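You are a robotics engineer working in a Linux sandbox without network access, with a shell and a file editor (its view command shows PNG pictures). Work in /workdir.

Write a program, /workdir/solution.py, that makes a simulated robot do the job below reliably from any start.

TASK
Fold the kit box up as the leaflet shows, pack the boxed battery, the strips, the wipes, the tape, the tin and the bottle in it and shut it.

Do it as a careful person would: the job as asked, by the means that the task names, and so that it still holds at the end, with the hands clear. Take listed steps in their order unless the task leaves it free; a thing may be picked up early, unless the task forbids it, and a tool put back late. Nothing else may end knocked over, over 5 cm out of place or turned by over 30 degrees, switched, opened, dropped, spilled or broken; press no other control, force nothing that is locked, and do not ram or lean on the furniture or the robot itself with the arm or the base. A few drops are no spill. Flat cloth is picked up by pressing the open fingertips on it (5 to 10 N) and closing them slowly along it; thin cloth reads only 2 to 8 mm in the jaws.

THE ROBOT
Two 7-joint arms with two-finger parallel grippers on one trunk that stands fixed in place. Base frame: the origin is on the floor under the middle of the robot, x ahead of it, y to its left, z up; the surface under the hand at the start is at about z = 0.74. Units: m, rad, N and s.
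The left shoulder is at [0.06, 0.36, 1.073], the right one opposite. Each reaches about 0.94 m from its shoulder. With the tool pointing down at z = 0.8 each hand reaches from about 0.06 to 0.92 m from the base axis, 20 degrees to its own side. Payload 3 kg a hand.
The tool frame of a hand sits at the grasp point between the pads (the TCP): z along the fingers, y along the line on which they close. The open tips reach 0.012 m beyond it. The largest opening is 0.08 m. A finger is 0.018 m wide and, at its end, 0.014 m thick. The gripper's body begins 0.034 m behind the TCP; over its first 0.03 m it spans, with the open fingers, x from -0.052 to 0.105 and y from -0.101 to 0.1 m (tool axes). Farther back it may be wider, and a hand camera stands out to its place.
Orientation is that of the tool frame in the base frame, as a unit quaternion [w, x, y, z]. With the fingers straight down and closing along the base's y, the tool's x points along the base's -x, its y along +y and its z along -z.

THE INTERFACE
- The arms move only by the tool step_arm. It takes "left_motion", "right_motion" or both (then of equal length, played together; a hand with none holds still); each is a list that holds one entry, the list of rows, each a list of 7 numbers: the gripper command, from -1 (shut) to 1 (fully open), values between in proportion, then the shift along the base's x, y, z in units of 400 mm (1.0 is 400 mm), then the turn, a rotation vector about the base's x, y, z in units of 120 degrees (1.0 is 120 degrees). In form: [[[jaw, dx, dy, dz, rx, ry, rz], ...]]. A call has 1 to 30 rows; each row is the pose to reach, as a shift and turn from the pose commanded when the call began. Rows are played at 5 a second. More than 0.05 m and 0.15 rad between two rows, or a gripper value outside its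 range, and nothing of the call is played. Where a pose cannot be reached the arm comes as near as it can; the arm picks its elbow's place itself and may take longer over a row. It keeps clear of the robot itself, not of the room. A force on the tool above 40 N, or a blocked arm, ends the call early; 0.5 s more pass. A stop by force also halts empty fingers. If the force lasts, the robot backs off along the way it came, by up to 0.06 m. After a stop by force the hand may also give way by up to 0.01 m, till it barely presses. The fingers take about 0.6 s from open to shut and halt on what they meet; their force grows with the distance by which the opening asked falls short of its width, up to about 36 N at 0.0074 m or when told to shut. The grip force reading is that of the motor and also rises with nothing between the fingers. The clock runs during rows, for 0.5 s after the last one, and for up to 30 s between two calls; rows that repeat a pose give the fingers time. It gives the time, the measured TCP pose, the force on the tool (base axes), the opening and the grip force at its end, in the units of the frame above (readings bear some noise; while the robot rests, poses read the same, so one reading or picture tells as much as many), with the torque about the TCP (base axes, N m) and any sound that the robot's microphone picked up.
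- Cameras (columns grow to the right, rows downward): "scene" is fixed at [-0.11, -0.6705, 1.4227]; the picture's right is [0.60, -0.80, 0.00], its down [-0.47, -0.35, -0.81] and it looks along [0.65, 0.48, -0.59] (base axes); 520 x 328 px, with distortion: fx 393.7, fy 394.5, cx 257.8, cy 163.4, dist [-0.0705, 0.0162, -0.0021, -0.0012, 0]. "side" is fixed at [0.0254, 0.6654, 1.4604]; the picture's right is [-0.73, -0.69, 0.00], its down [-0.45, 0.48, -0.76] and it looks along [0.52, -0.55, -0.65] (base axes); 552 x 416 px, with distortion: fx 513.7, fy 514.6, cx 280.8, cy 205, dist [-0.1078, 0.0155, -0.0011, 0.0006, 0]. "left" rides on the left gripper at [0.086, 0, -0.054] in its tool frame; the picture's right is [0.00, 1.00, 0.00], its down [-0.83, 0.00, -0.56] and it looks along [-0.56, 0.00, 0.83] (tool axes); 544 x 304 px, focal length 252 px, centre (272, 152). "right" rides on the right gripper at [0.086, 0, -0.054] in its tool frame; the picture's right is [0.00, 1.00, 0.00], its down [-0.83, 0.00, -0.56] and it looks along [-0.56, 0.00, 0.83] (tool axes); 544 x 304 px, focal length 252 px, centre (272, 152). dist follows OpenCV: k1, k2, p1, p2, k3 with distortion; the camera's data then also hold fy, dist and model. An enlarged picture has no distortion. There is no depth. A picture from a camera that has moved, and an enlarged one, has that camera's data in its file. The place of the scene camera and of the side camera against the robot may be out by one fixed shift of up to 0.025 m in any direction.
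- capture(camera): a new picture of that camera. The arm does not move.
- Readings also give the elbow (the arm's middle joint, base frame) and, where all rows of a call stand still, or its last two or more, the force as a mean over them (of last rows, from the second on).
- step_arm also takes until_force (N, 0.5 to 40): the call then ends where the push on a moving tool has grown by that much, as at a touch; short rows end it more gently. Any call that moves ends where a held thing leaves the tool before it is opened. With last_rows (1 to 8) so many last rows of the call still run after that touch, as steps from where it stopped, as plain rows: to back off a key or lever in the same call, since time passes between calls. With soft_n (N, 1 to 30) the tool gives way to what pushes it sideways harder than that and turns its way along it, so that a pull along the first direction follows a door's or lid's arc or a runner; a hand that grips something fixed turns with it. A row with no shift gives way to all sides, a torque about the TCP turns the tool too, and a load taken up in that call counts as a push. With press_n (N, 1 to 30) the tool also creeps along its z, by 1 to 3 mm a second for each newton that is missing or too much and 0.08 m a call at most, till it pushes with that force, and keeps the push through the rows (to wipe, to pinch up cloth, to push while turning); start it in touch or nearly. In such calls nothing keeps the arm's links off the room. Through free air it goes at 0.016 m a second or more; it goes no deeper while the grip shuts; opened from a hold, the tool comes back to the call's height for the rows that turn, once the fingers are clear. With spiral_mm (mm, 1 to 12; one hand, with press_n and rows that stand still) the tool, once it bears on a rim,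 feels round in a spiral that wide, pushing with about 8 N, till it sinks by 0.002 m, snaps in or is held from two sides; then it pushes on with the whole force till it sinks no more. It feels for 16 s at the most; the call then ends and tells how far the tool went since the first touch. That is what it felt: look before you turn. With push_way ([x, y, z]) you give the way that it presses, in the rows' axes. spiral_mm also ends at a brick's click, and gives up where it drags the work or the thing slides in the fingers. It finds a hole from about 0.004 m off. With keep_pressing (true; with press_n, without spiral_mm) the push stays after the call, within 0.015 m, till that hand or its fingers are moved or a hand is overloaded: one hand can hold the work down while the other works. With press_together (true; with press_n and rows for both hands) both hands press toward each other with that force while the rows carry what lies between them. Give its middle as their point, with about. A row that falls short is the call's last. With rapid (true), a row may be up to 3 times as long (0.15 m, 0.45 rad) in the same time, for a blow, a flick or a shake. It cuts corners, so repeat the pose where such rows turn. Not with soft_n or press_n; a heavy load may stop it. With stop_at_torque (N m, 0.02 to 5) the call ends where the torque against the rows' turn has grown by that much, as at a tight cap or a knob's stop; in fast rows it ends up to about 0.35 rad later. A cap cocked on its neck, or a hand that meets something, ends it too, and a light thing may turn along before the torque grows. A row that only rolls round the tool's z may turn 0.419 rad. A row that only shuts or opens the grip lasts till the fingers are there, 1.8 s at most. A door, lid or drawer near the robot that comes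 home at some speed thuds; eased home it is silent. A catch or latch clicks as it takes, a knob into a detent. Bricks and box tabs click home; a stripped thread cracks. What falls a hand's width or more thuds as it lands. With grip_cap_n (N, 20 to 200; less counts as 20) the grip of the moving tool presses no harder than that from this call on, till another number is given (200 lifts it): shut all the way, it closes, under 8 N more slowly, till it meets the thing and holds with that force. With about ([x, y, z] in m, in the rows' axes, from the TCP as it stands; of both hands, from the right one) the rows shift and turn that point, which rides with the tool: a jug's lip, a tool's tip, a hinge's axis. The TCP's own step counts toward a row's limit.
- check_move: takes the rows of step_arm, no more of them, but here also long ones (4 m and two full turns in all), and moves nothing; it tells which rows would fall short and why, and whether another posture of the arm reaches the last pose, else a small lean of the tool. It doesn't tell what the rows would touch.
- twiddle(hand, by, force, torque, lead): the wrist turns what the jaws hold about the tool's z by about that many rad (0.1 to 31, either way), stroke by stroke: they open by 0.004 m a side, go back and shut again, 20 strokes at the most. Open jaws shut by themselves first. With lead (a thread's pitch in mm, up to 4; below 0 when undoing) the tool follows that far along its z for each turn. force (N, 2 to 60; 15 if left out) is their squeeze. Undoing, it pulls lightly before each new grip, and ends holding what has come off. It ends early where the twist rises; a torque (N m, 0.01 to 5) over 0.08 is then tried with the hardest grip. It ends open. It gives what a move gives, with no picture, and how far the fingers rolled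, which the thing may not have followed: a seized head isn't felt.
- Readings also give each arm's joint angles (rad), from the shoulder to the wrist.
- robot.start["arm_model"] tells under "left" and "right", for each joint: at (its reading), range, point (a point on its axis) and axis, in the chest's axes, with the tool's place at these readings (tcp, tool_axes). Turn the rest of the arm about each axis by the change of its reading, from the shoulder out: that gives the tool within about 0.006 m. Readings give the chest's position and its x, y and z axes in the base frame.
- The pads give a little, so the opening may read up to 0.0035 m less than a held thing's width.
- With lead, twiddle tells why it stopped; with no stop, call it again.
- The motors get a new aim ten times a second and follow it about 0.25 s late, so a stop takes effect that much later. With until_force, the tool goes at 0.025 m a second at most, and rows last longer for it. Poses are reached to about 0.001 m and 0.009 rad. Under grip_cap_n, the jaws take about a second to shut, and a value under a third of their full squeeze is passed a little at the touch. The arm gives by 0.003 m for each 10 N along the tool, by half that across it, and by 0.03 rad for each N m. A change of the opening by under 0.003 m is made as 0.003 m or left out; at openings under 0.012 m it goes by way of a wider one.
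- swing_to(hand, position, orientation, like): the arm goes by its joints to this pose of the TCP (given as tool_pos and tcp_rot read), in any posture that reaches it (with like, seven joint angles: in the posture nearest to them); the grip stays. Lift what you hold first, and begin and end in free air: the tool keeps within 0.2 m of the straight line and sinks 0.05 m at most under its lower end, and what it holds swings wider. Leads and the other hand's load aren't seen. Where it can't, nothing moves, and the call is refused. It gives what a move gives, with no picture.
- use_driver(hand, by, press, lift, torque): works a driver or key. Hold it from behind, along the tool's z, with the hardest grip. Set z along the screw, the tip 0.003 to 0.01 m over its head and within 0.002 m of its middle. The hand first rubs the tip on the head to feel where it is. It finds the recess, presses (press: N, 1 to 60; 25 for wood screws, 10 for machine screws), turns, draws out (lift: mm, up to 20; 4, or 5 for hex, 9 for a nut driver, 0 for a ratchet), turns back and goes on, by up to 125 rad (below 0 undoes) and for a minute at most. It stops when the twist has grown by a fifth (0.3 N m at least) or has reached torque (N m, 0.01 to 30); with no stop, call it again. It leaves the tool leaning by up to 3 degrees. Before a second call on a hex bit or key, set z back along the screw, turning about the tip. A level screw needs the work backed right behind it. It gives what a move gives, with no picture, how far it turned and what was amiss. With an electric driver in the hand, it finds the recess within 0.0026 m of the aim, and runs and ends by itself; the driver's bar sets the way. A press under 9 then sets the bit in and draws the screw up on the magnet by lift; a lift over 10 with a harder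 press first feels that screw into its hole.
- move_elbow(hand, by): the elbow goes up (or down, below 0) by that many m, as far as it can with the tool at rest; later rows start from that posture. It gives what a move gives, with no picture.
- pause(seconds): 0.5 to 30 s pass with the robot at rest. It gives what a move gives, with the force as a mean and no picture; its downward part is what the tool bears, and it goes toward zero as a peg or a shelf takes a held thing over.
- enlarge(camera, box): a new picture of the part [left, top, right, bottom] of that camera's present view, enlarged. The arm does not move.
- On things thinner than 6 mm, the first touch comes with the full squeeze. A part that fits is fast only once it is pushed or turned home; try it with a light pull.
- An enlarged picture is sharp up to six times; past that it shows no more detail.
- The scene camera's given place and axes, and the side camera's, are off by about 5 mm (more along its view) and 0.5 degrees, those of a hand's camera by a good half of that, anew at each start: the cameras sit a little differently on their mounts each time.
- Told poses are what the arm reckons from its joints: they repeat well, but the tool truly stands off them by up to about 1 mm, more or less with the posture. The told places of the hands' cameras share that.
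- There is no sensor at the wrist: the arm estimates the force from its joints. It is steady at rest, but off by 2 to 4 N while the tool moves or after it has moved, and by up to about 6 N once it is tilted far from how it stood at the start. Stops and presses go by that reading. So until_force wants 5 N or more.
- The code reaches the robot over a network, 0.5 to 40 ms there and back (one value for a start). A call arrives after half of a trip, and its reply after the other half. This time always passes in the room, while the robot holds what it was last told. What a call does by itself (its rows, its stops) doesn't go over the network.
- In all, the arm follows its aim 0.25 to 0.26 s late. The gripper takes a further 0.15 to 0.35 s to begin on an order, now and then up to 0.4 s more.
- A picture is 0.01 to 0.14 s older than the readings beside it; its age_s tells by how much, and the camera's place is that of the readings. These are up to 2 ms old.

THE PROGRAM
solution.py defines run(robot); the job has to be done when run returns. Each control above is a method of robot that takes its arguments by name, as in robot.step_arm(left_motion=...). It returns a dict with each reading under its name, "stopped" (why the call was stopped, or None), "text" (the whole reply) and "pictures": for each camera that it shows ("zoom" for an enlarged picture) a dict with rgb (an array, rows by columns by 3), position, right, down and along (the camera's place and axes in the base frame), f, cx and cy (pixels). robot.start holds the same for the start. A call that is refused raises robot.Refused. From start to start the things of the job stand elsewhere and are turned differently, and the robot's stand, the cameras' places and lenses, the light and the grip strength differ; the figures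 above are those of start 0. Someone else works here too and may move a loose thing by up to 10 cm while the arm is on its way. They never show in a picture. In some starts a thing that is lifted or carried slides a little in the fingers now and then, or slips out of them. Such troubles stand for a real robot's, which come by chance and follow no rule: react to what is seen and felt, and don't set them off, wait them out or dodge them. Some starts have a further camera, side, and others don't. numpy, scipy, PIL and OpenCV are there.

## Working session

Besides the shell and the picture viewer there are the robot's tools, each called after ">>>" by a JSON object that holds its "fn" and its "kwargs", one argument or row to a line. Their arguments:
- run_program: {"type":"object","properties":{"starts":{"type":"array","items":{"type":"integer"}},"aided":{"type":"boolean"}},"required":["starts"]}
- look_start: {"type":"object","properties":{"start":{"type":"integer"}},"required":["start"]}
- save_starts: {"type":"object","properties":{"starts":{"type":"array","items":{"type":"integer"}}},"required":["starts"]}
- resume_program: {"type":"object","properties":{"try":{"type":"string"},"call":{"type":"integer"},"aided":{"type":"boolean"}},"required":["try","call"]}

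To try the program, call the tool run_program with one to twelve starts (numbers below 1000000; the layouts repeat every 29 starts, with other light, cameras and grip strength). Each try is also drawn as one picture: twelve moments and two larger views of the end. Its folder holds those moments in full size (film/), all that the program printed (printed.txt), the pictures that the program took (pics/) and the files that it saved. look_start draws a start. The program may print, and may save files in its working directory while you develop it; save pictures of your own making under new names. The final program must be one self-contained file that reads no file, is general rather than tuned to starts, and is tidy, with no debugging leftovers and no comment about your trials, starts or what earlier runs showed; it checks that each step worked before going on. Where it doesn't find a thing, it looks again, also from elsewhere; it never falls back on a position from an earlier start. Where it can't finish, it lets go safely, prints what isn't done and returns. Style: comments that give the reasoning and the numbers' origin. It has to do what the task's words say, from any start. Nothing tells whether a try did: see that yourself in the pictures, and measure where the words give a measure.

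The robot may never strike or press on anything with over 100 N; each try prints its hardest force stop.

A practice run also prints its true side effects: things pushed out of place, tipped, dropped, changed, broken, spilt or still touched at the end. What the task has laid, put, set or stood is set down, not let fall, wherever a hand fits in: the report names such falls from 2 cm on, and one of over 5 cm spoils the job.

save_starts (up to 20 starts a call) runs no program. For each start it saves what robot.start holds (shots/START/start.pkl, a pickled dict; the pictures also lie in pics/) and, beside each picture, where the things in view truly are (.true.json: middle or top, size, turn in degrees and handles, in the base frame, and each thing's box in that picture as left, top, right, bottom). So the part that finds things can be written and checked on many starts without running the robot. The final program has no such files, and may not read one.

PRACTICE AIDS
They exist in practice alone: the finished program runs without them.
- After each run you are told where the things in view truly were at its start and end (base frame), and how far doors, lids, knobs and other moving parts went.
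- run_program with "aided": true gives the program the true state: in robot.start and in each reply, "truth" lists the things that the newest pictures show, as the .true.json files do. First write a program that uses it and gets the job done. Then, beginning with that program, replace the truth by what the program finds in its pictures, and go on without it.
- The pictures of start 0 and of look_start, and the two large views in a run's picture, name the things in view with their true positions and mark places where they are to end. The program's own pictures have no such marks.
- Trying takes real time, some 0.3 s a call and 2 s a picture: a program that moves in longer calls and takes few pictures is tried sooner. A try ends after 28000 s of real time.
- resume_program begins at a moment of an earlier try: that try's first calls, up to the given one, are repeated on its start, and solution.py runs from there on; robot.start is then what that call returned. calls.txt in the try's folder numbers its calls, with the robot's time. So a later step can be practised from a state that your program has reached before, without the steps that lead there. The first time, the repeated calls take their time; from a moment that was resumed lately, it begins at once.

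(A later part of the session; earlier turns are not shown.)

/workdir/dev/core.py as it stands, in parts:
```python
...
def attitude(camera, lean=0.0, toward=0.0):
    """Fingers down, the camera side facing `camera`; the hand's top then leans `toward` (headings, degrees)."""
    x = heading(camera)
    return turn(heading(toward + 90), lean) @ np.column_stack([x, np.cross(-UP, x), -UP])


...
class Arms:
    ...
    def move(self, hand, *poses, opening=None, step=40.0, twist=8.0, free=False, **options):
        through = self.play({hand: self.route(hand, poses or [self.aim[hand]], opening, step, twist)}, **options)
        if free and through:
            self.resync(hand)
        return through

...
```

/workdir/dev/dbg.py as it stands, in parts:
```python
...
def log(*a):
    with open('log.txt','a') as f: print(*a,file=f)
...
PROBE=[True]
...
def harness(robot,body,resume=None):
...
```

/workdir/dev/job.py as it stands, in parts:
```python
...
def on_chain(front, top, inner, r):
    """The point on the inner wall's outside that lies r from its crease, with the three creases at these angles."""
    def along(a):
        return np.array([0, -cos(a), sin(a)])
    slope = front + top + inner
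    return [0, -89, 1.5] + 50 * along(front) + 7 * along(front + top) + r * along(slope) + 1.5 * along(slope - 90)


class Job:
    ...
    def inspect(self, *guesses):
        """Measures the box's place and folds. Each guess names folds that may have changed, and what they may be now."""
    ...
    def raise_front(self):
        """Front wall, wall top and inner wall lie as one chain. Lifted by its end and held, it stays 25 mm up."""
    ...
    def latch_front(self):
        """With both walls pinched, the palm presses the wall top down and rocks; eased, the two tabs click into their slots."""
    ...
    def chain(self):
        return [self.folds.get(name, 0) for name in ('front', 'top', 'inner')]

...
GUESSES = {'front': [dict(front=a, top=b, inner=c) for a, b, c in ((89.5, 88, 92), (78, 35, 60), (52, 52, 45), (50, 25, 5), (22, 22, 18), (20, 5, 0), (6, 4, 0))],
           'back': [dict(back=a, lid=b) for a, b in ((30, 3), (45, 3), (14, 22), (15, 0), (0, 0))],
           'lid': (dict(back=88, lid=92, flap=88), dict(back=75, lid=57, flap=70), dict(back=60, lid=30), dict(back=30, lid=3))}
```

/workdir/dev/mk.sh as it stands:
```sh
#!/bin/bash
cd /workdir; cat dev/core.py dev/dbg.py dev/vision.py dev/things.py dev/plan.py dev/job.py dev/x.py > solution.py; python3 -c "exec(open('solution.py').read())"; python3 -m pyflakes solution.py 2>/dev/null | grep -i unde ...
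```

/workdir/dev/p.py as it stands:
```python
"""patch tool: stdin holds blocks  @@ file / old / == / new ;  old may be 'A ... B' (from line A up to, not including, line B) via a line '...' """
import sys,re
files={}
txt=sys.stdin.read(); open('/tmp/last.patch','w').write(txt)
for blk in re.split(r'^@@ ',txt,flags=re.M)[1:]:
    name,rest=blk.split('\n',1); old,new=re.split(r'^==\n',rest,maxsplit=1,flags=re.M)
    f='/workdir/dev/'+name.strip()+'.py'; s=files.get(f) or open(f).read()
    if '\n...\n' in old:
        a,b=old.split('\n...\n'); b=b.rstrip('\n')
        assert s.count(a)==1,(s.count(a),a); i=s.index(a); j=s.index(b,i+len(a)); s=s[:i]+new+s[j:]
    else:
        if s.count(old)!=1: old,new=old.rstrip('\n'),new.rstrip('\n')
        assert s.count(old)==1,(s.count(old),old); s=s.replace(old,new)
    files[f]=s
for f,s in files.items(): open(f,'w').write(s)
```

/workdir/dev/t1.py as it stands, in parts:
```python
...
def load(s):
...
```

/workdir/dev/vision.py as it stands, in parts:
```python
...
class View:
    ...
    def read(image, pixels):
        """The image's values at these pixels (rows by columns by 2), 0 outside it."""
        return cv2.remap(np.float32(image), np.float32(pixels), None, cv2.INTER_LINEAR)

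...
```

```bash
cd /workdir; grep -h -B2 "UPSET Upset('out of reach') \['pack'" runs/083_start*/log.txt | cut -c1-240 | head -20; echo; grep -l "the box has moved" runs/*/log.txt | tail -20; echo; grep -h "check share" runs/08[0-3]*/log.txt | awk '{print $4}' | sort -n | head -8
```

```text
  seen wipes [(0.96, [-1.9, 1.0, 0.0], 0)] ([50.0, -147.0, 9.0], 0)
   #583 left hand out of reach, approached as far as the arm can: row 2 (row 2: joint 1, 7 at its end (1 is at the shoulder); short by 0.008 m and 0.0 rad)
!!!! UPSET Upset('out of reach') ['pack', 'pick', 'move', 'play2', 'play']
--
  seen tape [(0.93, [1.6, -0.3, 0.0], 0)] ([37.0, -150.0, 10.0], 0)
   #667 left hand out of reach, approached as far as the arm can: row 3 (row 3: joint 1, 7 at its end (1 is at the shoulder); short by 0.013 m and 0.017 rad)
!!!! UPSET Upset('out of reach') ['pack', 'pick', 'move', 'play2', 'play']
--
  seen tape [(0.95, [0.6, -1.4, 0.0], 0)] ([150.0, 439.0, 10.0], 0)
   #585 right hand out of reach, approached as far as the arm can: row 2 (row 2: the arm would meet the robot's body; short by 0.007 m and 0.017 rad)
!!!! UPSET Upset('out of reach') ['pack', 'pick', 'move', 'play2', 'play']
--
  seen tape [(0.94, [0.5, -1.3, 0.0], 0)] ([150.0, 438.0, 10.0], 0)
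   #606 right hand out of reach, approached as far as the arm can: row 2 (row 2: the arm would meet the robot's body; short by 0.006 m and 0.017 rad)
!!!! UPSET Upset('out of reach') ['pack', 'pick', 'move', 'play2', 'play']
--
  seen tape [(0.95, [0.5, -1.2, 0.0], 0)] ([149.0, 439.0, 10.0], 0)
   #627 right hand out of reach, approached as far as the arm can: row 2 (row 2: the arm would meet the robot's body; short by 0.007 m and 0.017 rad)
!!!! UPSET Upset('out of reach') ['pack', 'pick', 'move', 'play2', 'play']
--

runs/052_start61/log.txt
runs/056_start58/log.txt
runs/056_start62/log.txt
runs/062_start62/log.txt
runs/066_start89/log.txt
runs/066_start91/log.txt
runs/079_start298/log.txt
runs/081_start382/log.txt
runs/081_start390/log.txt
runs/083_start1109/log.txt

0.20
0.24
0.25
0.27
0.28
0.29
0.30
0.30
```

```bash
cd /workdir; for f in runs/08[013]_start*/log.txt runs/079_start*/log.txt; do n=$(grep -c 'rocked' $f); echo -n "$(echo $f | sed 's/runs.//; s/_start/:/; s/.log.txt//')=$n "; done; echo; for s in 1101 1106 1103; do echo "## $s"; sed -n '/roll 222/,/==== flap/p' runs/083_start$s/log.txt | cut -c1-150 | head -16; done
```

```text
080:310=2 080:311=1 080:312=2 080:313=1 080:314=2 080:315=2 080:316=1 080:317=2 080:318=2 080:354=3 080:356=1 080:364=1 081:377=1 081:378=1 081:380=2 081:381=1 081:382=1 081:383=2 081:384=1 081:386=1 081:388=1 081:390=1 081:392=1 081:395=1 083:1101=2 083:1102=1 083:1103=1 083:1104=1 083:1105=1 083:1106=1 083:1107=1 083:1108=1 083:1109=4 083:1110=1 083:1111=1 083:1112=2 079:298=0 
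## 1101
#223 roll 222: t=390 l(-0.2,-82.3,59.7) F(4,6,5) op50.4 off(-1,2,-1d,tilt0) top=96 inner=32
#224 rolled: t=397 l(-0.5,-76.6,12.8) F(-2,1,5) op26.2 inner=59 front=90
#225 squeezing: t=401 l(-0.0,-85.1,13.1) F(-1,-2,8) op10.5 inner=108 top=70 Ls=88
#226 down: t=403 l(-1.1,-84.9,8.9) F(6,-8,29) op10.5 
#227 rocked: t=406 l(-1.7,-84.7,8.8) F(5,-8,28) op10.5 
#228 eased: t=408 l(-1.7,-84.0,8.7) F(5,-6,30) op12.6 
#230 squeezing: t=412 l(0.4,-84.0,8.4) F(1,1,4) op9.5 off(0,2,0d,tilt0) inner=102 top=78
   #231 heard: click, click
#231 down: t=414 l(-0.2,-84.0,6.8) F(10,-7,32) op9.5 off(0,2,0d,tilt0) inner=92 top=88
#232 rocked: t=418 l(-0.9,-84.0,6.7) F(5,-5,30) op9.5 off(-1,2,0d,tilt0) inner=88 top=92
#233 eased: t=420 l(-1.1,-82.4,6.6) F(7,-3,31) op12.6 off(-1,2,0d,tilt0) 
#241 inspect share 0.98 +-0.4 moved [0.0, 2.0],0.3 err [0.7, 0.2],0.2 inner=35/87 front=89/89 top=52/92
==== flap #241 t=430
## 1106
#215 roll 222: t=382 r(-0.4,-81.7,61.3) F(-3,5,6) op49.9 top=88 inner=37
   #216 STOP stopped in row 29 (right hand): the held thing left the tool; the commanded pose is now the measured one
#217 rolled: t=390 r(-0.9,-77.3,14.3) F(-3,4,5) op25.4 inner=59 front=90 top=98
#218 squeezing: t=392 r(-0.5,-85.3,14.7) F(-0,-0,6) op15.2 off(1,-3,0d,tilt0) inner=97 top=74 Rs=88
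#219 squeezing: t=395 r(0.2,-85.5,12.4) F(0,2,2) op9.4 off(3,-0,0d,tilt0) inner=101 top=79
   #220 heard: click, click
#220 down: t=397 r(-0.4,-85.4,7.6) F(6,-4,23) op9.4 off(3,-0,0d,tilt0) inner=97 top=84
#221 rocked: t=401 r(-1.1,-85.4,6.9) F(7,-2,29) op9.5 off(2,0,0d,tilt1) inner=88 top=92
#222 eased: t=403 r(-1.5,-84.3,6.6) F(6,-0,30) op11.5 off(2,0,0d,tilt0) 
#230 inspect share 0.99 +-0.4 moved [1.6, 0.2],0.1 err [0.1, 0.1],0.1 inner=43/86 top=47/93 front=90/89
==== flap #230 t=412
## 1103
#251 roll 222: t=426 l(-0.6,-82.8,61.0) F(0,2,5) op50.0 top=91 inner=37
   #252 STOP stopped in row 20 (left hand): the force on the tool passed its limit at 40 N (the readings are from after the stop); the commanded pose 
!!!! UPSET Upset('stopped in row 20 (left hand): the force on the tool passed its limit at 40 N (the readings are from af ['fold_front', 'roll_front',
==== front #252 t=431
#260 inspect share 0.99 +-0.5 moved [0.5, -1.2],-0.1 err [0.4, -0.1],0.1 near side=85/89 top=43/55 front=50/51 inner=29/15
plan [503.  13.] 181 [] -7.1
#263 check share 0.91 +-0.7 moved [-0.4, 0.5],-0.0 err [-0.0, 0.4],0.0
#269 holding: t=453 r(0.0,260.3,4.2) F(1,3,15) op0.0 inner=15 top=55 front=50
#270 check share 0.81 +-1.0 moved [-0.1, -0.4],-0.1 err [-0.1, 0.0],-0.1
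#272 roll 130: t=456 l(-0.1,-137.5,78.5) F(-1,1,1) op50.2 top=58 LFe=88
#273 roll 150: t=458 l(-0.1,-128.6,73.4) F(-0,-0,1) op50.2 inner=19 top=74
#275 roll 168: t=460 l(0.0,-106.0,78.0) F(1,-1,1) op50.2 top=76 front=66
#276 roll 186: t=462 l(-0.2,-87.2,75.9) F(1,-0,2) op50.0 inner=21 front=79 LFe=97 Ls=86
#277 roll 204: t=463 l(-0.2,-82.1,68.8) F(1,1,7) op49.8 top=85 inner=29 front=81 LFe=94 Ls=91
#278 roll 222: t=465 l(-0.3,-82.1,62.7) F(3,5,9) op49.6 top=73 inner=54 front=83
#279 rolled: t=472 l(-0.0,-77.9,12.9) F(1,2,3) op26.2 inner=58 front=90 top=98 LFe=90
```

```bash
cd /workdir; cat dev/sv.py; ls runs/083_start1109/pics | sed -n '1,400p' | tr '\n' ' ' | cut -c1-1500
```

```text
# sv.py RUN START n... -> /tmp/a.png
import sys,pickle,glob,numpy as np
from PIL import Image
V=pickle.load(open(glob.glob(f'/workdir/runs/{sys.argv[1]}_start{sys.argv[2]}*')[0]+'/views.pkl','rb'))
ns=[int(a) for a in sys.argv[3:]]
if not ns: print([(v['n'],v['hand'][0]) for v in V]); sys.exit()
ims=[Image.fromarray(v['picture']['rgb']).resize((748,418),Image.LANCZOS) for v in V if v['n'] in ns]
W=Image.new('RGB',(748*min(2,len(ims)),418*((len(ims)+1)//2)))
for i,im in enumerate(ims): W.paste(im,(748*(i%2),418*(i//2)))
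W.save('/tmp/a.png')
000_left.json 000_left.png 000_right.json 000_right.png 000_scene.json 000_scene.png 000_side.json 000_side.png 002_left.json 002_left.png 003_right.json 003_right.png 005_left.json 005_left.png 006_right.json 006_right.png 009_left.json 009_left.png 010_right.json 010_right.png 012_left.json 012_left.png 013_right.json 013_right.png 018_left.json 018_left.png 019_right.json 019_right.png 022_left.json 022_left.png 023_right.json 023_right.png 031_right.json 031_right.png 057_left.json 057_left.png 058_right.json 058_right.png 062_left.json 062_left.png 063_right.json 063_right.png 074_left.json 074_left.png 075_right.json 075_right.png 078_left.json 078_left.png 079_right.json 079_right.png 087_right.json 087_right.png 113_left.json 113_left.png 114_right.json 114_right.png 116_left.json 116_left.png 117_right.json 117_right.png 125_right.json 125_right.png 140_right.json 140_right.png 157_left.json 157_left.png 158_right.json 158_right.png 160_left.json 160_left.png 161_right.json 161_right.png 169_right.json 169_right.png 181_left.json 181_left.png 182_right.json 182_right.png 190_left.json 190_left.png 201_left.json 201_left.png 213_left.json 213_left.png 214_right.json 214_right.png 221_right.json 221_right.png 238_left.json 238_left.png 239_right.json 239_right.png 241_left.json 241_left.png 242_right.json 242_right.png 249_right.json 249_right.png 266_left.json 266_left.png 267_right.json 267_right.png 269_left.json 269_left.png 270_right.json 270_right.png 277_right.j
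```

```bash
cd /workdir
python3 dev/p.py <<'E'
@@ job
        for rock in (2, 2.5, 3, 3):
==
        for rock, pinch in PINCHES:
@@ job
                          opening=8.3, step=4, grip_cap_n=200, may_stop=True)
==
                          opening=pinch, step=4, grip_cap_n=200, may_stop=True)
@@ job
            if on_chain(*self.chain(), 48.3)[2] < 10.5:
                self.raise_front()
                self.inspect(*GUESSES['front'][-2:], dict(front=0, top=0, inner=0))
        if on_chain(*self.chain(), 48.3)[2] < 8:
==
            if self.chain()[0] < 45 and on_chain(*self.chain(), 48.3)[2] < 10.5:
                self.raise_front()
                self.inspect(*GUESSES['front'][-2:], dict(front=0, top=0, inner=0))
        if self.chain()[0] < 45 and on_chain(*self.chain(), 48.3)[2] < 8:
E
cat > dev/x.py <<'E'
PINCHES=((2,5),(2.5,5),(3,2),(3,2))
def body(j):
    PROBE[0]=False
    j.latch_front(); log('clicks',j.arms.clicks, j.arms.last['right_finger_force'])
def run(robot): harness(robot,body,('083_start1109',252))
E
bash dev/mk.sh; grep -n "^25[1-3]\b" runs/083_start1109/calls.txt | cut -c1-200; for s in 1101 1102 1103 1104 1105 1106 1107 1108 1109 1110 1111 1112; do python3 - <<E
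import pickle
S=pickle.load(open('/workdir/runs/083_start$s/states.pkl','rb'))
import re
L=open('/workdir/runs/083_start$s/log.txt').read()
out=[]
for m in re.finditer(r'#(\d+) squeezing: t=\d+ (\w).*?op([\d.]+)',L):
    a=S[int(m.group(1))]['arms']['last']; h='left' if m.group(2)=='l' else 'right'
    out.append((float(m.group(3)),a[h+'_finger_force']))
print($s,out[:7])
E
done
```

```text
08:41:10
251:251 426.0 s step_arm
252:252 432.3 s step_arm
253:253 435.0 s step_arm
1101 [(10.5, 12.9), (9.5, 6.1)]
1102 [(12.4, 18.8), (9.4, 6.7)]
1103 [(15.6, 17.6), (9.2, 10.2)]
1104 [(13.4, 18.4), (10.1, 8.2)]
1105 [(9.4, 7.9)]
1106 [(15.2, 17.2), (9.4, 6.2)]
1107 [(14.2, 20.6), (9.3, 8.6)]
1108 [(13.4, 21.7), (9.3, 11.3)]
1109 [(18.5, 20.0), (12.5, 10.4), (10.9, 7.7), (10.7, 5.0), (10.7, 4.8), (10.4, 4.6)]
1110 [(9.4, 7.9)]
1111 [(9.1, 26.4)]
1112 [(11.8, 20.8), (9.6, 4.3)]
```

>>> {"fn": "resume_program", "kwargs": {
  "try": "083_start1109",
  "call": 252,
  "aided": true
}}

```text
start 1109: the program ran to its end; ended at 451 s after 9 calls; force stops 0; side effects: none; picture: runs/084_start1109/film.png
truly, at the start (base frame, m): kit box middle [0.634, -0.064, 0.741], turned 12.0 degrees; boxed battery middle [0.499, 0.341, 0.748], turned -179.0 degrees; kit box inside top [0.633, -0.062, 0.743], turned 12.0 degrees; strips middle [0.649, -0.42, 0.748], turned -175.0 degrees; wipes middle [0.85, 0.395, 0.749], turned -130.0 degrees; tape middle [0.473, -0.42, 0.75], turned 83.0 degrees; tin middle [0.625, 0.399, 0.749], turned 147.0 degrees; bottle middle [0.508, -0.31, 0.749], turned 119.0 degrees; kit box lid flap middle [0.567, 0.257, 0.741], turned to 0.0 degrees (shut 90.0, open 0.0); kit box lid middle [0.588, 0.155, 0.741], turned to 0.0 degrees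 (shut 90.0, open 0.0); kit box left lid wing middle [0.469, 0.133, 0.741], turned to 0.0 degrees (shut 90.0, open 0.0); kit box right lid wing middle [0.706, 0.183, 0.741], turned to 0.0 degrees (shut 90.0, open 0.0); kit box inner wall middle [0.669, -0.231, 0.741], turned to -0.0 degrees (shut 90.0, open 0.0); kit box left front ear middle [0.528, -0.203, 0.741], turned to -0.0 degrees (shut 90.0, open 0.0); kit box wall top middle [0.663, -0.204, 0.741], turned to -0.0 degrees (shut 90.0, open 0.0); kit box front wall middle [0.657, -0.176, 0.741], turned to -0.0 degrees (shut 90.0, open 0.0)
truly, at the end (base frame, m): kit box middle [0.549, -0.057, 0.742], turned -4.0 degrees; boxed battery middle [0.499, 0.341, 0.748], turned -179.0 degrees; kit box inside top [0.549, -0.055, 0.743], turned -4.0 degrees; strips middle [0.649, -0.42, 0.748], turned -175.0 degrees; wipes middle [0.85, 0.395, 0.749], turned -130.0 degrees; tape middle [0.473, -0.42, 0.75], turned 83.0 degrees; tin middle [0.625, 0.399, 0.749], turned 147.0 degrees; bottle middle [0.535, -0.356, 0.749], turned -179.0 degrees; kit box wall top middle [0.543, -0.143, 0.791], turned to 90.7 degrees (shut 90.0, open 0.0); kit box inner wall middle [0.544, -0.139, 0.767], turned to 88.5 degrees (shut 90.0, open 0.0); kit box front wall middle [0.543, -0.146, 0.767], turned to 89.4 degrees (shut 90.0, open 0.0); kit box lid flap middle [0.569, 0.27, 0.742], turned to 0.1 degrees (shut 90.0, open 0.0); kit box right front ear middle [0.621, -0.148, 0.767], turned to 89.6 degrees (shut 90.0, open 0.0); kit box left front ear middle [0.466, -0.138, 0.767], turned to 89.6 degrees (shut 90.0, open 0.0); kit box right side middle [0.655, -0.064, 0.767], turned to 89.4 degrees (shut 90.0, open 0.0); kit box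 left side middle [0.442, -0.051, 0.767], turned to 89.4 degrees (shut 90.0, open 0.0)
truly, parts that move: kit box lid flap turns from 90 (shut) to 0 (open) degrees: 0 at the start, 0 to 0.1 on the way, 0.1 at the end; kit box lid turns from 90 (shut) to 0 (open) degrees: 0 at the start, -0.2 to 0.6 on the way, -0 at the end; kit box left lid wing turns from 90 (shut) to 0 (open) degrees: 0 at the start, 0 to 0.1 on the way, 0.1 at the end; kit box right lid wing turns from 90 (shut) to 0 (open) degrees: 0 at the start, 0 to 0.2 on the way, 0.2 at the end; kit box inner wall turns from 90 (shut) to 0 (open) degrees: -0 at the start, -3.1 to 109 on the way, 88.5 at the end; kit box left front ear turns from 90 (shut) to 0 (open) degrees: -0 at the start, -37.1 to 150.7 on the way, 89.6 at the end; kit box wall top turns from 90 (shut) to 0 (open) degrees: -0 at the start, -0 to 98.1 on the way, 90.7 at the end; kit box front wall turns from 90 (shut) to 0 (open) degrees: -0 at the start, -2.9 to 91.7 on the way, 89.4 at the end
```

```bash
cd /workdir; cut -c1-160 runs/084_start1109/log.txt; grep -n -A14 'roll 222' runs/083_start1111/log.txt | cut -c1-170 | head -40
```

```text
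#253 squeezing: t=435 r(-0.7,-83.2,15.5) F(-0,-2,8) op20.8 off(0,-3,1d,tilt0) inner=72 front=89 top=90 RFe=90 LFe=90 Rs=89 Ls=89
#254 squeezing: t=438 r(-0.5,-83.3,14.6) F(-1,-1,5) op14.8 inner=98 top=74
#255 squeezing: t=440 r(0.1,-83.6,12.7) F(0,2,2) op9.4 off(2,2,1d,tilt0) inner=109 top=71
   #256 heard: click, click
#256 down: t=442 r(-0.9,-83.7,8.2) F(7,-2,19) op9.4 off(2,2,-0d,tilt0) inner=100 top=80
#257 rocked: t=446 r(-1.8,-83.6,6.7) F(9,-3,32) op9.4 off(1,2,-0d,tilt1) inner=90 top=90
#258 eased: t=448 r(-2.0,-82.2,6.4) F(7,1,30) op12.5 off(1,2,-0d,tilt0) inner=88 front=90
clicks 2 0.1
88:#223 roll 222: t=392 l(-0.2,-82.7,60.1) F(-5,2,5) op49.8 off(-1,2,-0d,tilt0) top=92 inner=36
89-   #224 STOP stopped in row 29 (left hand): the held thing left the tool; the commanded pose is now the measured one
90-#225 rolled: t=400 l(0.3,-79.4,11.9) F(-1,-1,3) op26.2 inner=64 front=89 top=95
91-#226 squeezing: t=404 l(0.4,-86.6,12.0) F(-1,-2,5) op9.1 inner=106 top=74 Ls=89
92-   #227 STOP stopped in row 9 (left hand): the force on the tool passed its limit at 40 N (the readings are from after the stop); the commanded pose is now the measure
93-   #227 heard: click, click
94-#227 down: t=406 l(-0.2,-86.7,7.6) F(-1,-2,2) op9.4 inner=96 top=85
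95-#228 rocked: t=410 l(-0.8,-86.2,7.0) F(9,-12,31) op9.8 inner=88 top=92
96-#229 eased: t=412 l(-1.1,-85.1,6.6) F(8,-11,30) op11.7 front=91
97-#237 inspect share 0.97 +-0.4 moved [0.3, 1.5],0.2 err [1.2, 1.5],0.2 inner=36/88 top=54/92 front=90/89
98-==== flap #237 t=421
99-plan [512.  22.] 186 [] -8.2
100-#240 check share 0.97 +-1.0 moved [-0.3, -0.2],-0.0 err [0.9, 1.2],0.3
101-#246 holding: t=435 l(0.0,194.7,6.8) F(2,-4,26) op0.0 off(-1,-1,-0d,tilt0) 
102-#247 check share 0.98 +-1.0 moved [0.4, 0.3],0.0 err [1.2, 1.6],0.3
```

```bash
cd /workdir; python3 dev/p.py <<'E'
@@ job
        for rock, pinch in PINCHES:
==
        for rock, pinch in ((2, 5), (2.5, 5), (3, 1.5), (3, 1.5)):
@@ job
            for _ in range(3):
                arms.move(hand, *[at([0, -85.7, 12], attitude(0, 4 * a, 90))
==
            for _ in range(4):
                arms.move(hand, *[at([0, -85.7, 12], attitude(0, 4 * a, 90))
@@ job
                if arms.opening(hand) < 12:
                    break
==
                if arms.opening(hand) < 10.3:
                    break
E
python3 - <<'E'
import pickle,numpy as np
for s,h,ns in ((1102,'left',(556,562,566,570,572,574,576,578,580,581,582,583,590,601,603,605)),(1105,'left',(654,656,658,660,662,664,665,666,667)),(1108,'right',(560,562,564,566,568,572,574,576,578,580,582,583,584,585))):
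    S=pickle.load(open(f'/workdir/runs/083_start{s}/states.pkl','rb')); print(s)
    for n in ns:
        a=S[n]['arms']['last']; print(' ',n,np.round(np.array(a[h+'_tool_pos'])*1000),np.round(a[h+'_joint angles'],2))
E
grep -h unwound runs/083*/log.txt | head -5; python3 - <<'E'
import pickle
d=pickle.load(open('/workdir/shots/0/start.pkl','rb'))
for h in('left','right'): print([j['range'] for j in d['arm_model'][h]['joints']] if 'joints' in d['arm_model'][h] else d['arm_model'][h])
E
```

```text
1102
  556 [440.  70. 822.] [ 1.26  0.34 -0.54  2.45  0.43  0.43 -1.24]
  562 [402. 244. 823.] [ 1.77  0.32 -1.24  2.78  0.89  0.39  1.27]
  566 [402. 244. 764.] [ 1.38  0.5  -0.78  2.67  1.27  0.36  0.97]
  570 [402. 244. 955.] [ 2.48  0.7  -2.08  2.75  0.77  0.94  1.34]
  572 [356. 161. 955.] [ 2.68  0.81 -2.01  2.75  0.88  1.03  1.02]
  574 [315. 280. 955.] [ 2.54  1.1  -2.12  2.92  0.86  1.32 -0.76]
  576 [428. 337. 956.] [ 2.34  0.55 -2.22  2.75  0.6   0.84 -2.22]
  578 [497. 230. 955.] [ 2.44  0.17 -2.15  2.51  0.22  0.73 -3.16]
  580 [420. 242. 823.] [ 2.46 -0.17 -2.25  2.77 -0.46  0.3   1.24]
  581 [401. 245. 823.] [ 2.62 -0.09 -2.36  2.84 -0.27  0.24  2.08]
  582 [401. 245. 823.] [ 2.62 -0.09 -2.36  2.84 -0.27  0.24  2.08]
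  583 [400. 247. 813.] [ 2.83 -0.12 -2.58  2.84 -0.26  0.21  2.07]
  590 [ 355.  207. 1012.] [ 0.44 -0.49  0.    2.69  0.1   1.12  0.42]
  601 [495. 231. 954.] [ 1.11 -0.14 -0.83  2.52 -0.16  0.73 -2.88]
  603 [419. 242. 822.] [ 1.81  0.54 -1.27  2.69  1.12  0.57  0.15]
  605 [400. 244. 822.] [ 1.95  0.67 -1.35  2.73  1.26  0.68  1.05]
1105
  654 [505. 259. 966.] [ 1.95  0.63 -1.75  2.45  0.76  0.99  1.24]
  656 [465. 163. 966.] [ 2.21  0.64 -1.78  2.47  0.78  0.98  1.06]
  658 [405. 286. 966.] [ 2.52  0.65 -2.25  2.78  0.65  0.91 -0.56]
  660 [523. 361. 966.] [ 2.28  0.14 -2.28  2.48  0.16  0.77 -1.87]
  662 [609. 254. 966.] [ 2.44 -0.26 -2.22  2.14 -0.28  0.86 -2.81]
  664 [520. 256. 822.] [ 2.46 -0.42 -2.33  2.45 -0.69  0.48  1.6 ]
  665 [505. 256. 823.] [ 2.8  -0.29 -2.63  2.52 -0.38  0.39  2.07]
  666 [505. 256. 823.] [ 2.8  -0.29 -2.63  2.52 -0.38  0.39  2.07]
  667 [507. 258. 805.] [ 2.85 -0.34 -2.7   2.51 -0.4   0.35  2.08]
1108
  560 [ 327. -395.  770.] [-1.93 -0.45  2.12  2.85  0.95  0.53 -0.75]
  562 [ 327. -395.  770.] [-1.93 -0.45  2.12  2.85  0.95  0.53 -0.75]
  564 [ 327. -394.  800.] [-1.66 -0.38  1.8   2.89  0.78  0.58 -0.64]
  566 [ 372. -184. 1012.] [-0.77 -0.95  1.11  2.54  0.81  1.49 -0.22]
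  568 [ 372. -185. 1012.] [ 0.54 -0.4  -0.07  2.62  0.08  1.11  0.43]
  572 [ 372. -184. 1012.] [ 0.54 -0.4  -0.07  2.62  0.08  1.11  0.43]
  574 [ 320. -297.  960.] [ 0.1  -0.71  0.16  3.    0.13  0.95  1.67]
  576 [ 230. -389.  958.] [ 0.17 -0.79 -0.38  3.   -0.22  1.41  0.13]
  578 [ 305. -494.  959.] [ 0.25 -0.96 -0.88  2.95 -0.77  1.12 -1.31]
  580 [ 418. -426.  959.] [ 0.91 -0.83 -1.15  2.72 -0.88  1.05 -2.36]
  582 [ 351. -404.  822.] [ 1.03 -0.18 -1.38  2.97 -0.62  0.33 -0.54]
  583 [ 325. -395.  822.] [ 0.84 -0.2  -1.12  2.99 -0.46  0.47  0.18]
  584 [ 325. -395.  822.] [ 0.84 -0.2  -1.12  2.99 -0.46  0.47  0.18]
  585 [ 325. -395.  811.] [ 0.99 -0.15 -1.33  3.03 -0.63  0.29  0.28]
   unwound right [ 1.2 -0.5 -0.9  2.5 -0.4  1.2  0.5] [ 0.5 -0.3 -0.3  2.5 -0.1  1.1  0.2]
   unwound left [ 2.5  0.4 -1.9  2.3  0.5  1.2  0.3] [ 0.7 -0.1 -0.1  2.4  0.1  1.1  0.6]
   unwound right [ 1.4 -0.7 -1.1  2.5 -0.6  1.3  0.7] [ 0.5 -0.3 -0.3  2.5 -0.1  1.1  0.2]
   unwound left [ 1.2 -0.6 -0.7  2.7 -0.3  1.2  0.8] [ 0.5 -0.5 -0.1  2.7  0.1  1.1  0.4]
   unwound left [ 2.5  0.8 -2.2  2.6  0.7  1.4 -0.1] [ 0.5 -0.5 -0.1  2.7  0.1  1.1  0.4]
{'at': [0.16476, 0.21625, 0.08063, 1.88426, -0.0199, 1.04214, 0.25429], 'range': [[-2.86234, 2.86234], [-1.72788, 1.72788], [-2.86234, 2.86234], [0.10472, 3.03687], [-2.86234, 2.86234], [-0.57596, 3.12414], [-3.64774, 2.07694]], 'point': [[0.06, 0.36, 0.0], [0.06, 0.36, 0.0], [0.1269, 0.3489, 0.3086], [0.205, 0.3291, 0.291], [0.5667, 0.2371, 0.1684], [0.5667, 0.2371, 0.1684], [0.6518, 0.215, 0.0614]], 'axis': [[0.0, 0.0, -1.0], [0.164, 0.9865, 0.0], [-0.2117, 0.0352, -0.9767], [0.2412, 0.9703, -0.0173], [-0.8357, 0.2167, 0.5046], [0.2509, 0.968, -0.0001], [0.0003, 0.0001, 1.0]], 'slides': [False, False, False, False, False, False, False], 'tcp':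 [0.6518, 0.215, -0.0386], 'tool_axes': [[-1.0, -0.0007, 0.0003], [-0.0007, 1.0, -0.0001], [-0.0003, -0.0001, -1.0]]}
{'at': [0.03665, -0.31329, 0.00035, 2.50786, 0.0007, 0.94667, 0.03875], 'range': [[-2.86234, 2.86234], [-1.72788, 1.72788], [-2.86234, 2.86234], [0.10472, 3.03687], [-2.86234, 2.86234], [-0.57596, 3.12414], [-3.64774, 2.07694]], 'point': [[0.06, -0.36, 0.0], [0.06, -0.36, 0.0], [-0.0373, -0.3636, 0.3006], [0.0411, -0.3607, 0.326], [0.4007, -0.3474, 0.1687], [0.4007, -0.3474, 0.1687], [0.4887, -0.3441, 0.0617]], 'axis': [[0.0, 0.0, 1.0], [-0.0366, 0.9993, 0.0], [-0.308, -0.0113, 0.9513], [-0.037, 0.9993, -0.0001], [0.8111, 0.03, -0.5841], [-0.0366, 0.9993, 0.0004], [0.0003, 0.0004, -1.0]], 'slides': [False, False, False, False, False, False, False], 'tcp': [0.4887, -0.3441, -0.0383], 'tool_axes': [[-1.0, 0.0022, -0.0003], [0.0022, 1.0, 0.0004], [0.0003, 0.0004, -1.0]]}
```

```bash
cd /workdir; cat dev/tl.py | head -30; cat dev/d2.py; python3 dev/sv.py 083 1103 | cut -c600-1200; python3 dev/sv.py 083 1102 | cut -c700-1100
```

```text
import sys,time,glob,re
for f in ('core','dbg','vision','things','plan','job'): exec(open(f'/workdir/dev/{f}.py').read())
def draw(view,place,folds,k=2):
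    im=cv2.resize(np.uint8(np.clip(view.rgb*110,0,255)),None,fx=k,fy=k,interpolation=cv2.INTER_CUBIC)
    fr=cv2.resize(view.free.astype('u1'),None,fx=k,fy=k)==0; im[fr]=im[fr]*[.7,.7,1]
    m=outline_matches(view,place,folds,4); r=misses(view,m,unfold(place,folds))
    for e,n,d in zip(m['edge'],m['normal'],r):
        p=(e+n*d+.5)*k-.5; cv2.circle(im,tuple(np.int32(p*8)),10,(0,255,0) if abs(d)<1 else (255,0,0),-1,cv2.LINE_AA,3)
    return im
def recs(run,s):
    v=pickle.load(open(glob.glob(f'/workdir/runs/{run}_start{s}*')[0]+'/views.pkl','rb'))
    for x in v: x['view']=View(x['picture'],x['hand'],x['mount'],robot_parts(x['reading'])); x['box']=thaw(x['box'])
    return v
def cases(run,s):
    """inspect calls: (n, step, views, box, folds before, truth)"""
    v={x['n']:x for x in recs(run,s)}; step=None; out=[]
    for l in open(glob.glob(f'/workdir/runs/{run}_start{s}*')[0]+'/log.txt'):
        m=re.match(r'==== (.*) #',l)
        if m: step=m.group(1)
        m=re.match(r'#(\d+) inspect',l)
        if m and int(m.group(1))-1 in v and (not out or out[-1][0]!=int(m.group(1))):
            n=int(m.group(1)); a,b=v[n-1],v[n]
            out.append((n,step,[a['view'],b['view']],a['box'],a['folds'],true_folds(a['truth']+b['truth'],a['box'].mirror)))
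    return out
exec(open('/workdir/dev/tl.py').read())
D=pickle.load(open('/workdir/tmp/d081.pkl','rb')); ims=[]
for d in D:
    m=re.search(r'\[(.*)\] tilt (\d+) yaw (-?\d+)',d['lies'])
    if not m: continue
    p=np.array(eval(m.group(1))); t=int(m.group(2)); x=d['views'][0]; box=thaw(x['box']); name=d['name']
    views=[View(x['picture'],x['hand'],x['mount'],robot_parts(x['reading'])) for x in d['views']]
    folds={**x['folds'],**true_folds(d['views'][0]['truth']+d['views'][1]['truth'],box.mirror)}
    t0=time.time(); s=find_fallen(views,name,box.point(p)+[30,30,0],solids(box,folds),lambda c:1)
    if not s: print(d['s'],name,p,t,'none'); continue
    e=box.local(s.middle)-p; tilt=np.degrees(np.arccos(abs(s.tilt[2,2])))
    bad=np.linalg.norm(e)>5 or abs(tilt-min(t,180-t))>15 or s.score<0.7
    if bad: print(d['s'],name,p,t,'err',e.round(),'tilt',round(tilt),'yaw',round(wrap(s.yaw-box.yaw-int(m.group(3)),180))*(name not in ROUND),'score %.2f'%s.score,'%.1fs'%(time.time()-t0))
'l'), (263, 'r'), (270, 'l'), (291, 'l'), (292, 'r'), (294, 'l'), (295, 'r'), (302, 'r'), (322, 'l'), (323, 'r'), (325, 'l'), (326, 'r'), (333, 'r'), (352, 'l'), (353, 'r'), (355, 'l'), (356, 'r'), (363, 'r'), (383, 'l'), (384, 'r'), (386, 'l'), (387, 'r'), (419, 'l'), (420, 'r'), (423, 'l'), (437, 'l'), (438, 'r'), (442, 'l'), (444, 'l'), (446, 'l'), (448, 'l'), (451, 'l'), (453, 'l'), (455, 'l'), (457, 'l'), (460, 'l'), (466, 'l'), (467, 'r'), (474, 'l'), (477, 'r'), (483, 'l'), (484, 'r'), (490, 'r'), (493, 'l'), (499, 'l'), (500, 'r'), (506, 'l'), (509, 'r'), (516, 'l'), (517, 'r'), (523, '
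(313, 'r'), (333, 'l'), (334, 'r'), (336, 'l'), (337, 'r'), (344, 'r'), (364, 'l'), (365, 'r'), (367, 'l'), (368, 'r'), (400, 'l'), (401, 'r'), (404, 'l'), (417, 'l'), (418, 'r'), (422, 'l'), (424, 'l'), (426, 'l'), (428, 'l'), (443, 'l'), (444, 'r'), (448, 'l'), (450, 'l'), (452, 'l'), (454, 'l'), (464, 'l'), (466, 'l'), (468, 'l'), (470, 'l'), (485, 'l'), (487, 'l'), (489, 'l'), (491, 'l'), (495,
```

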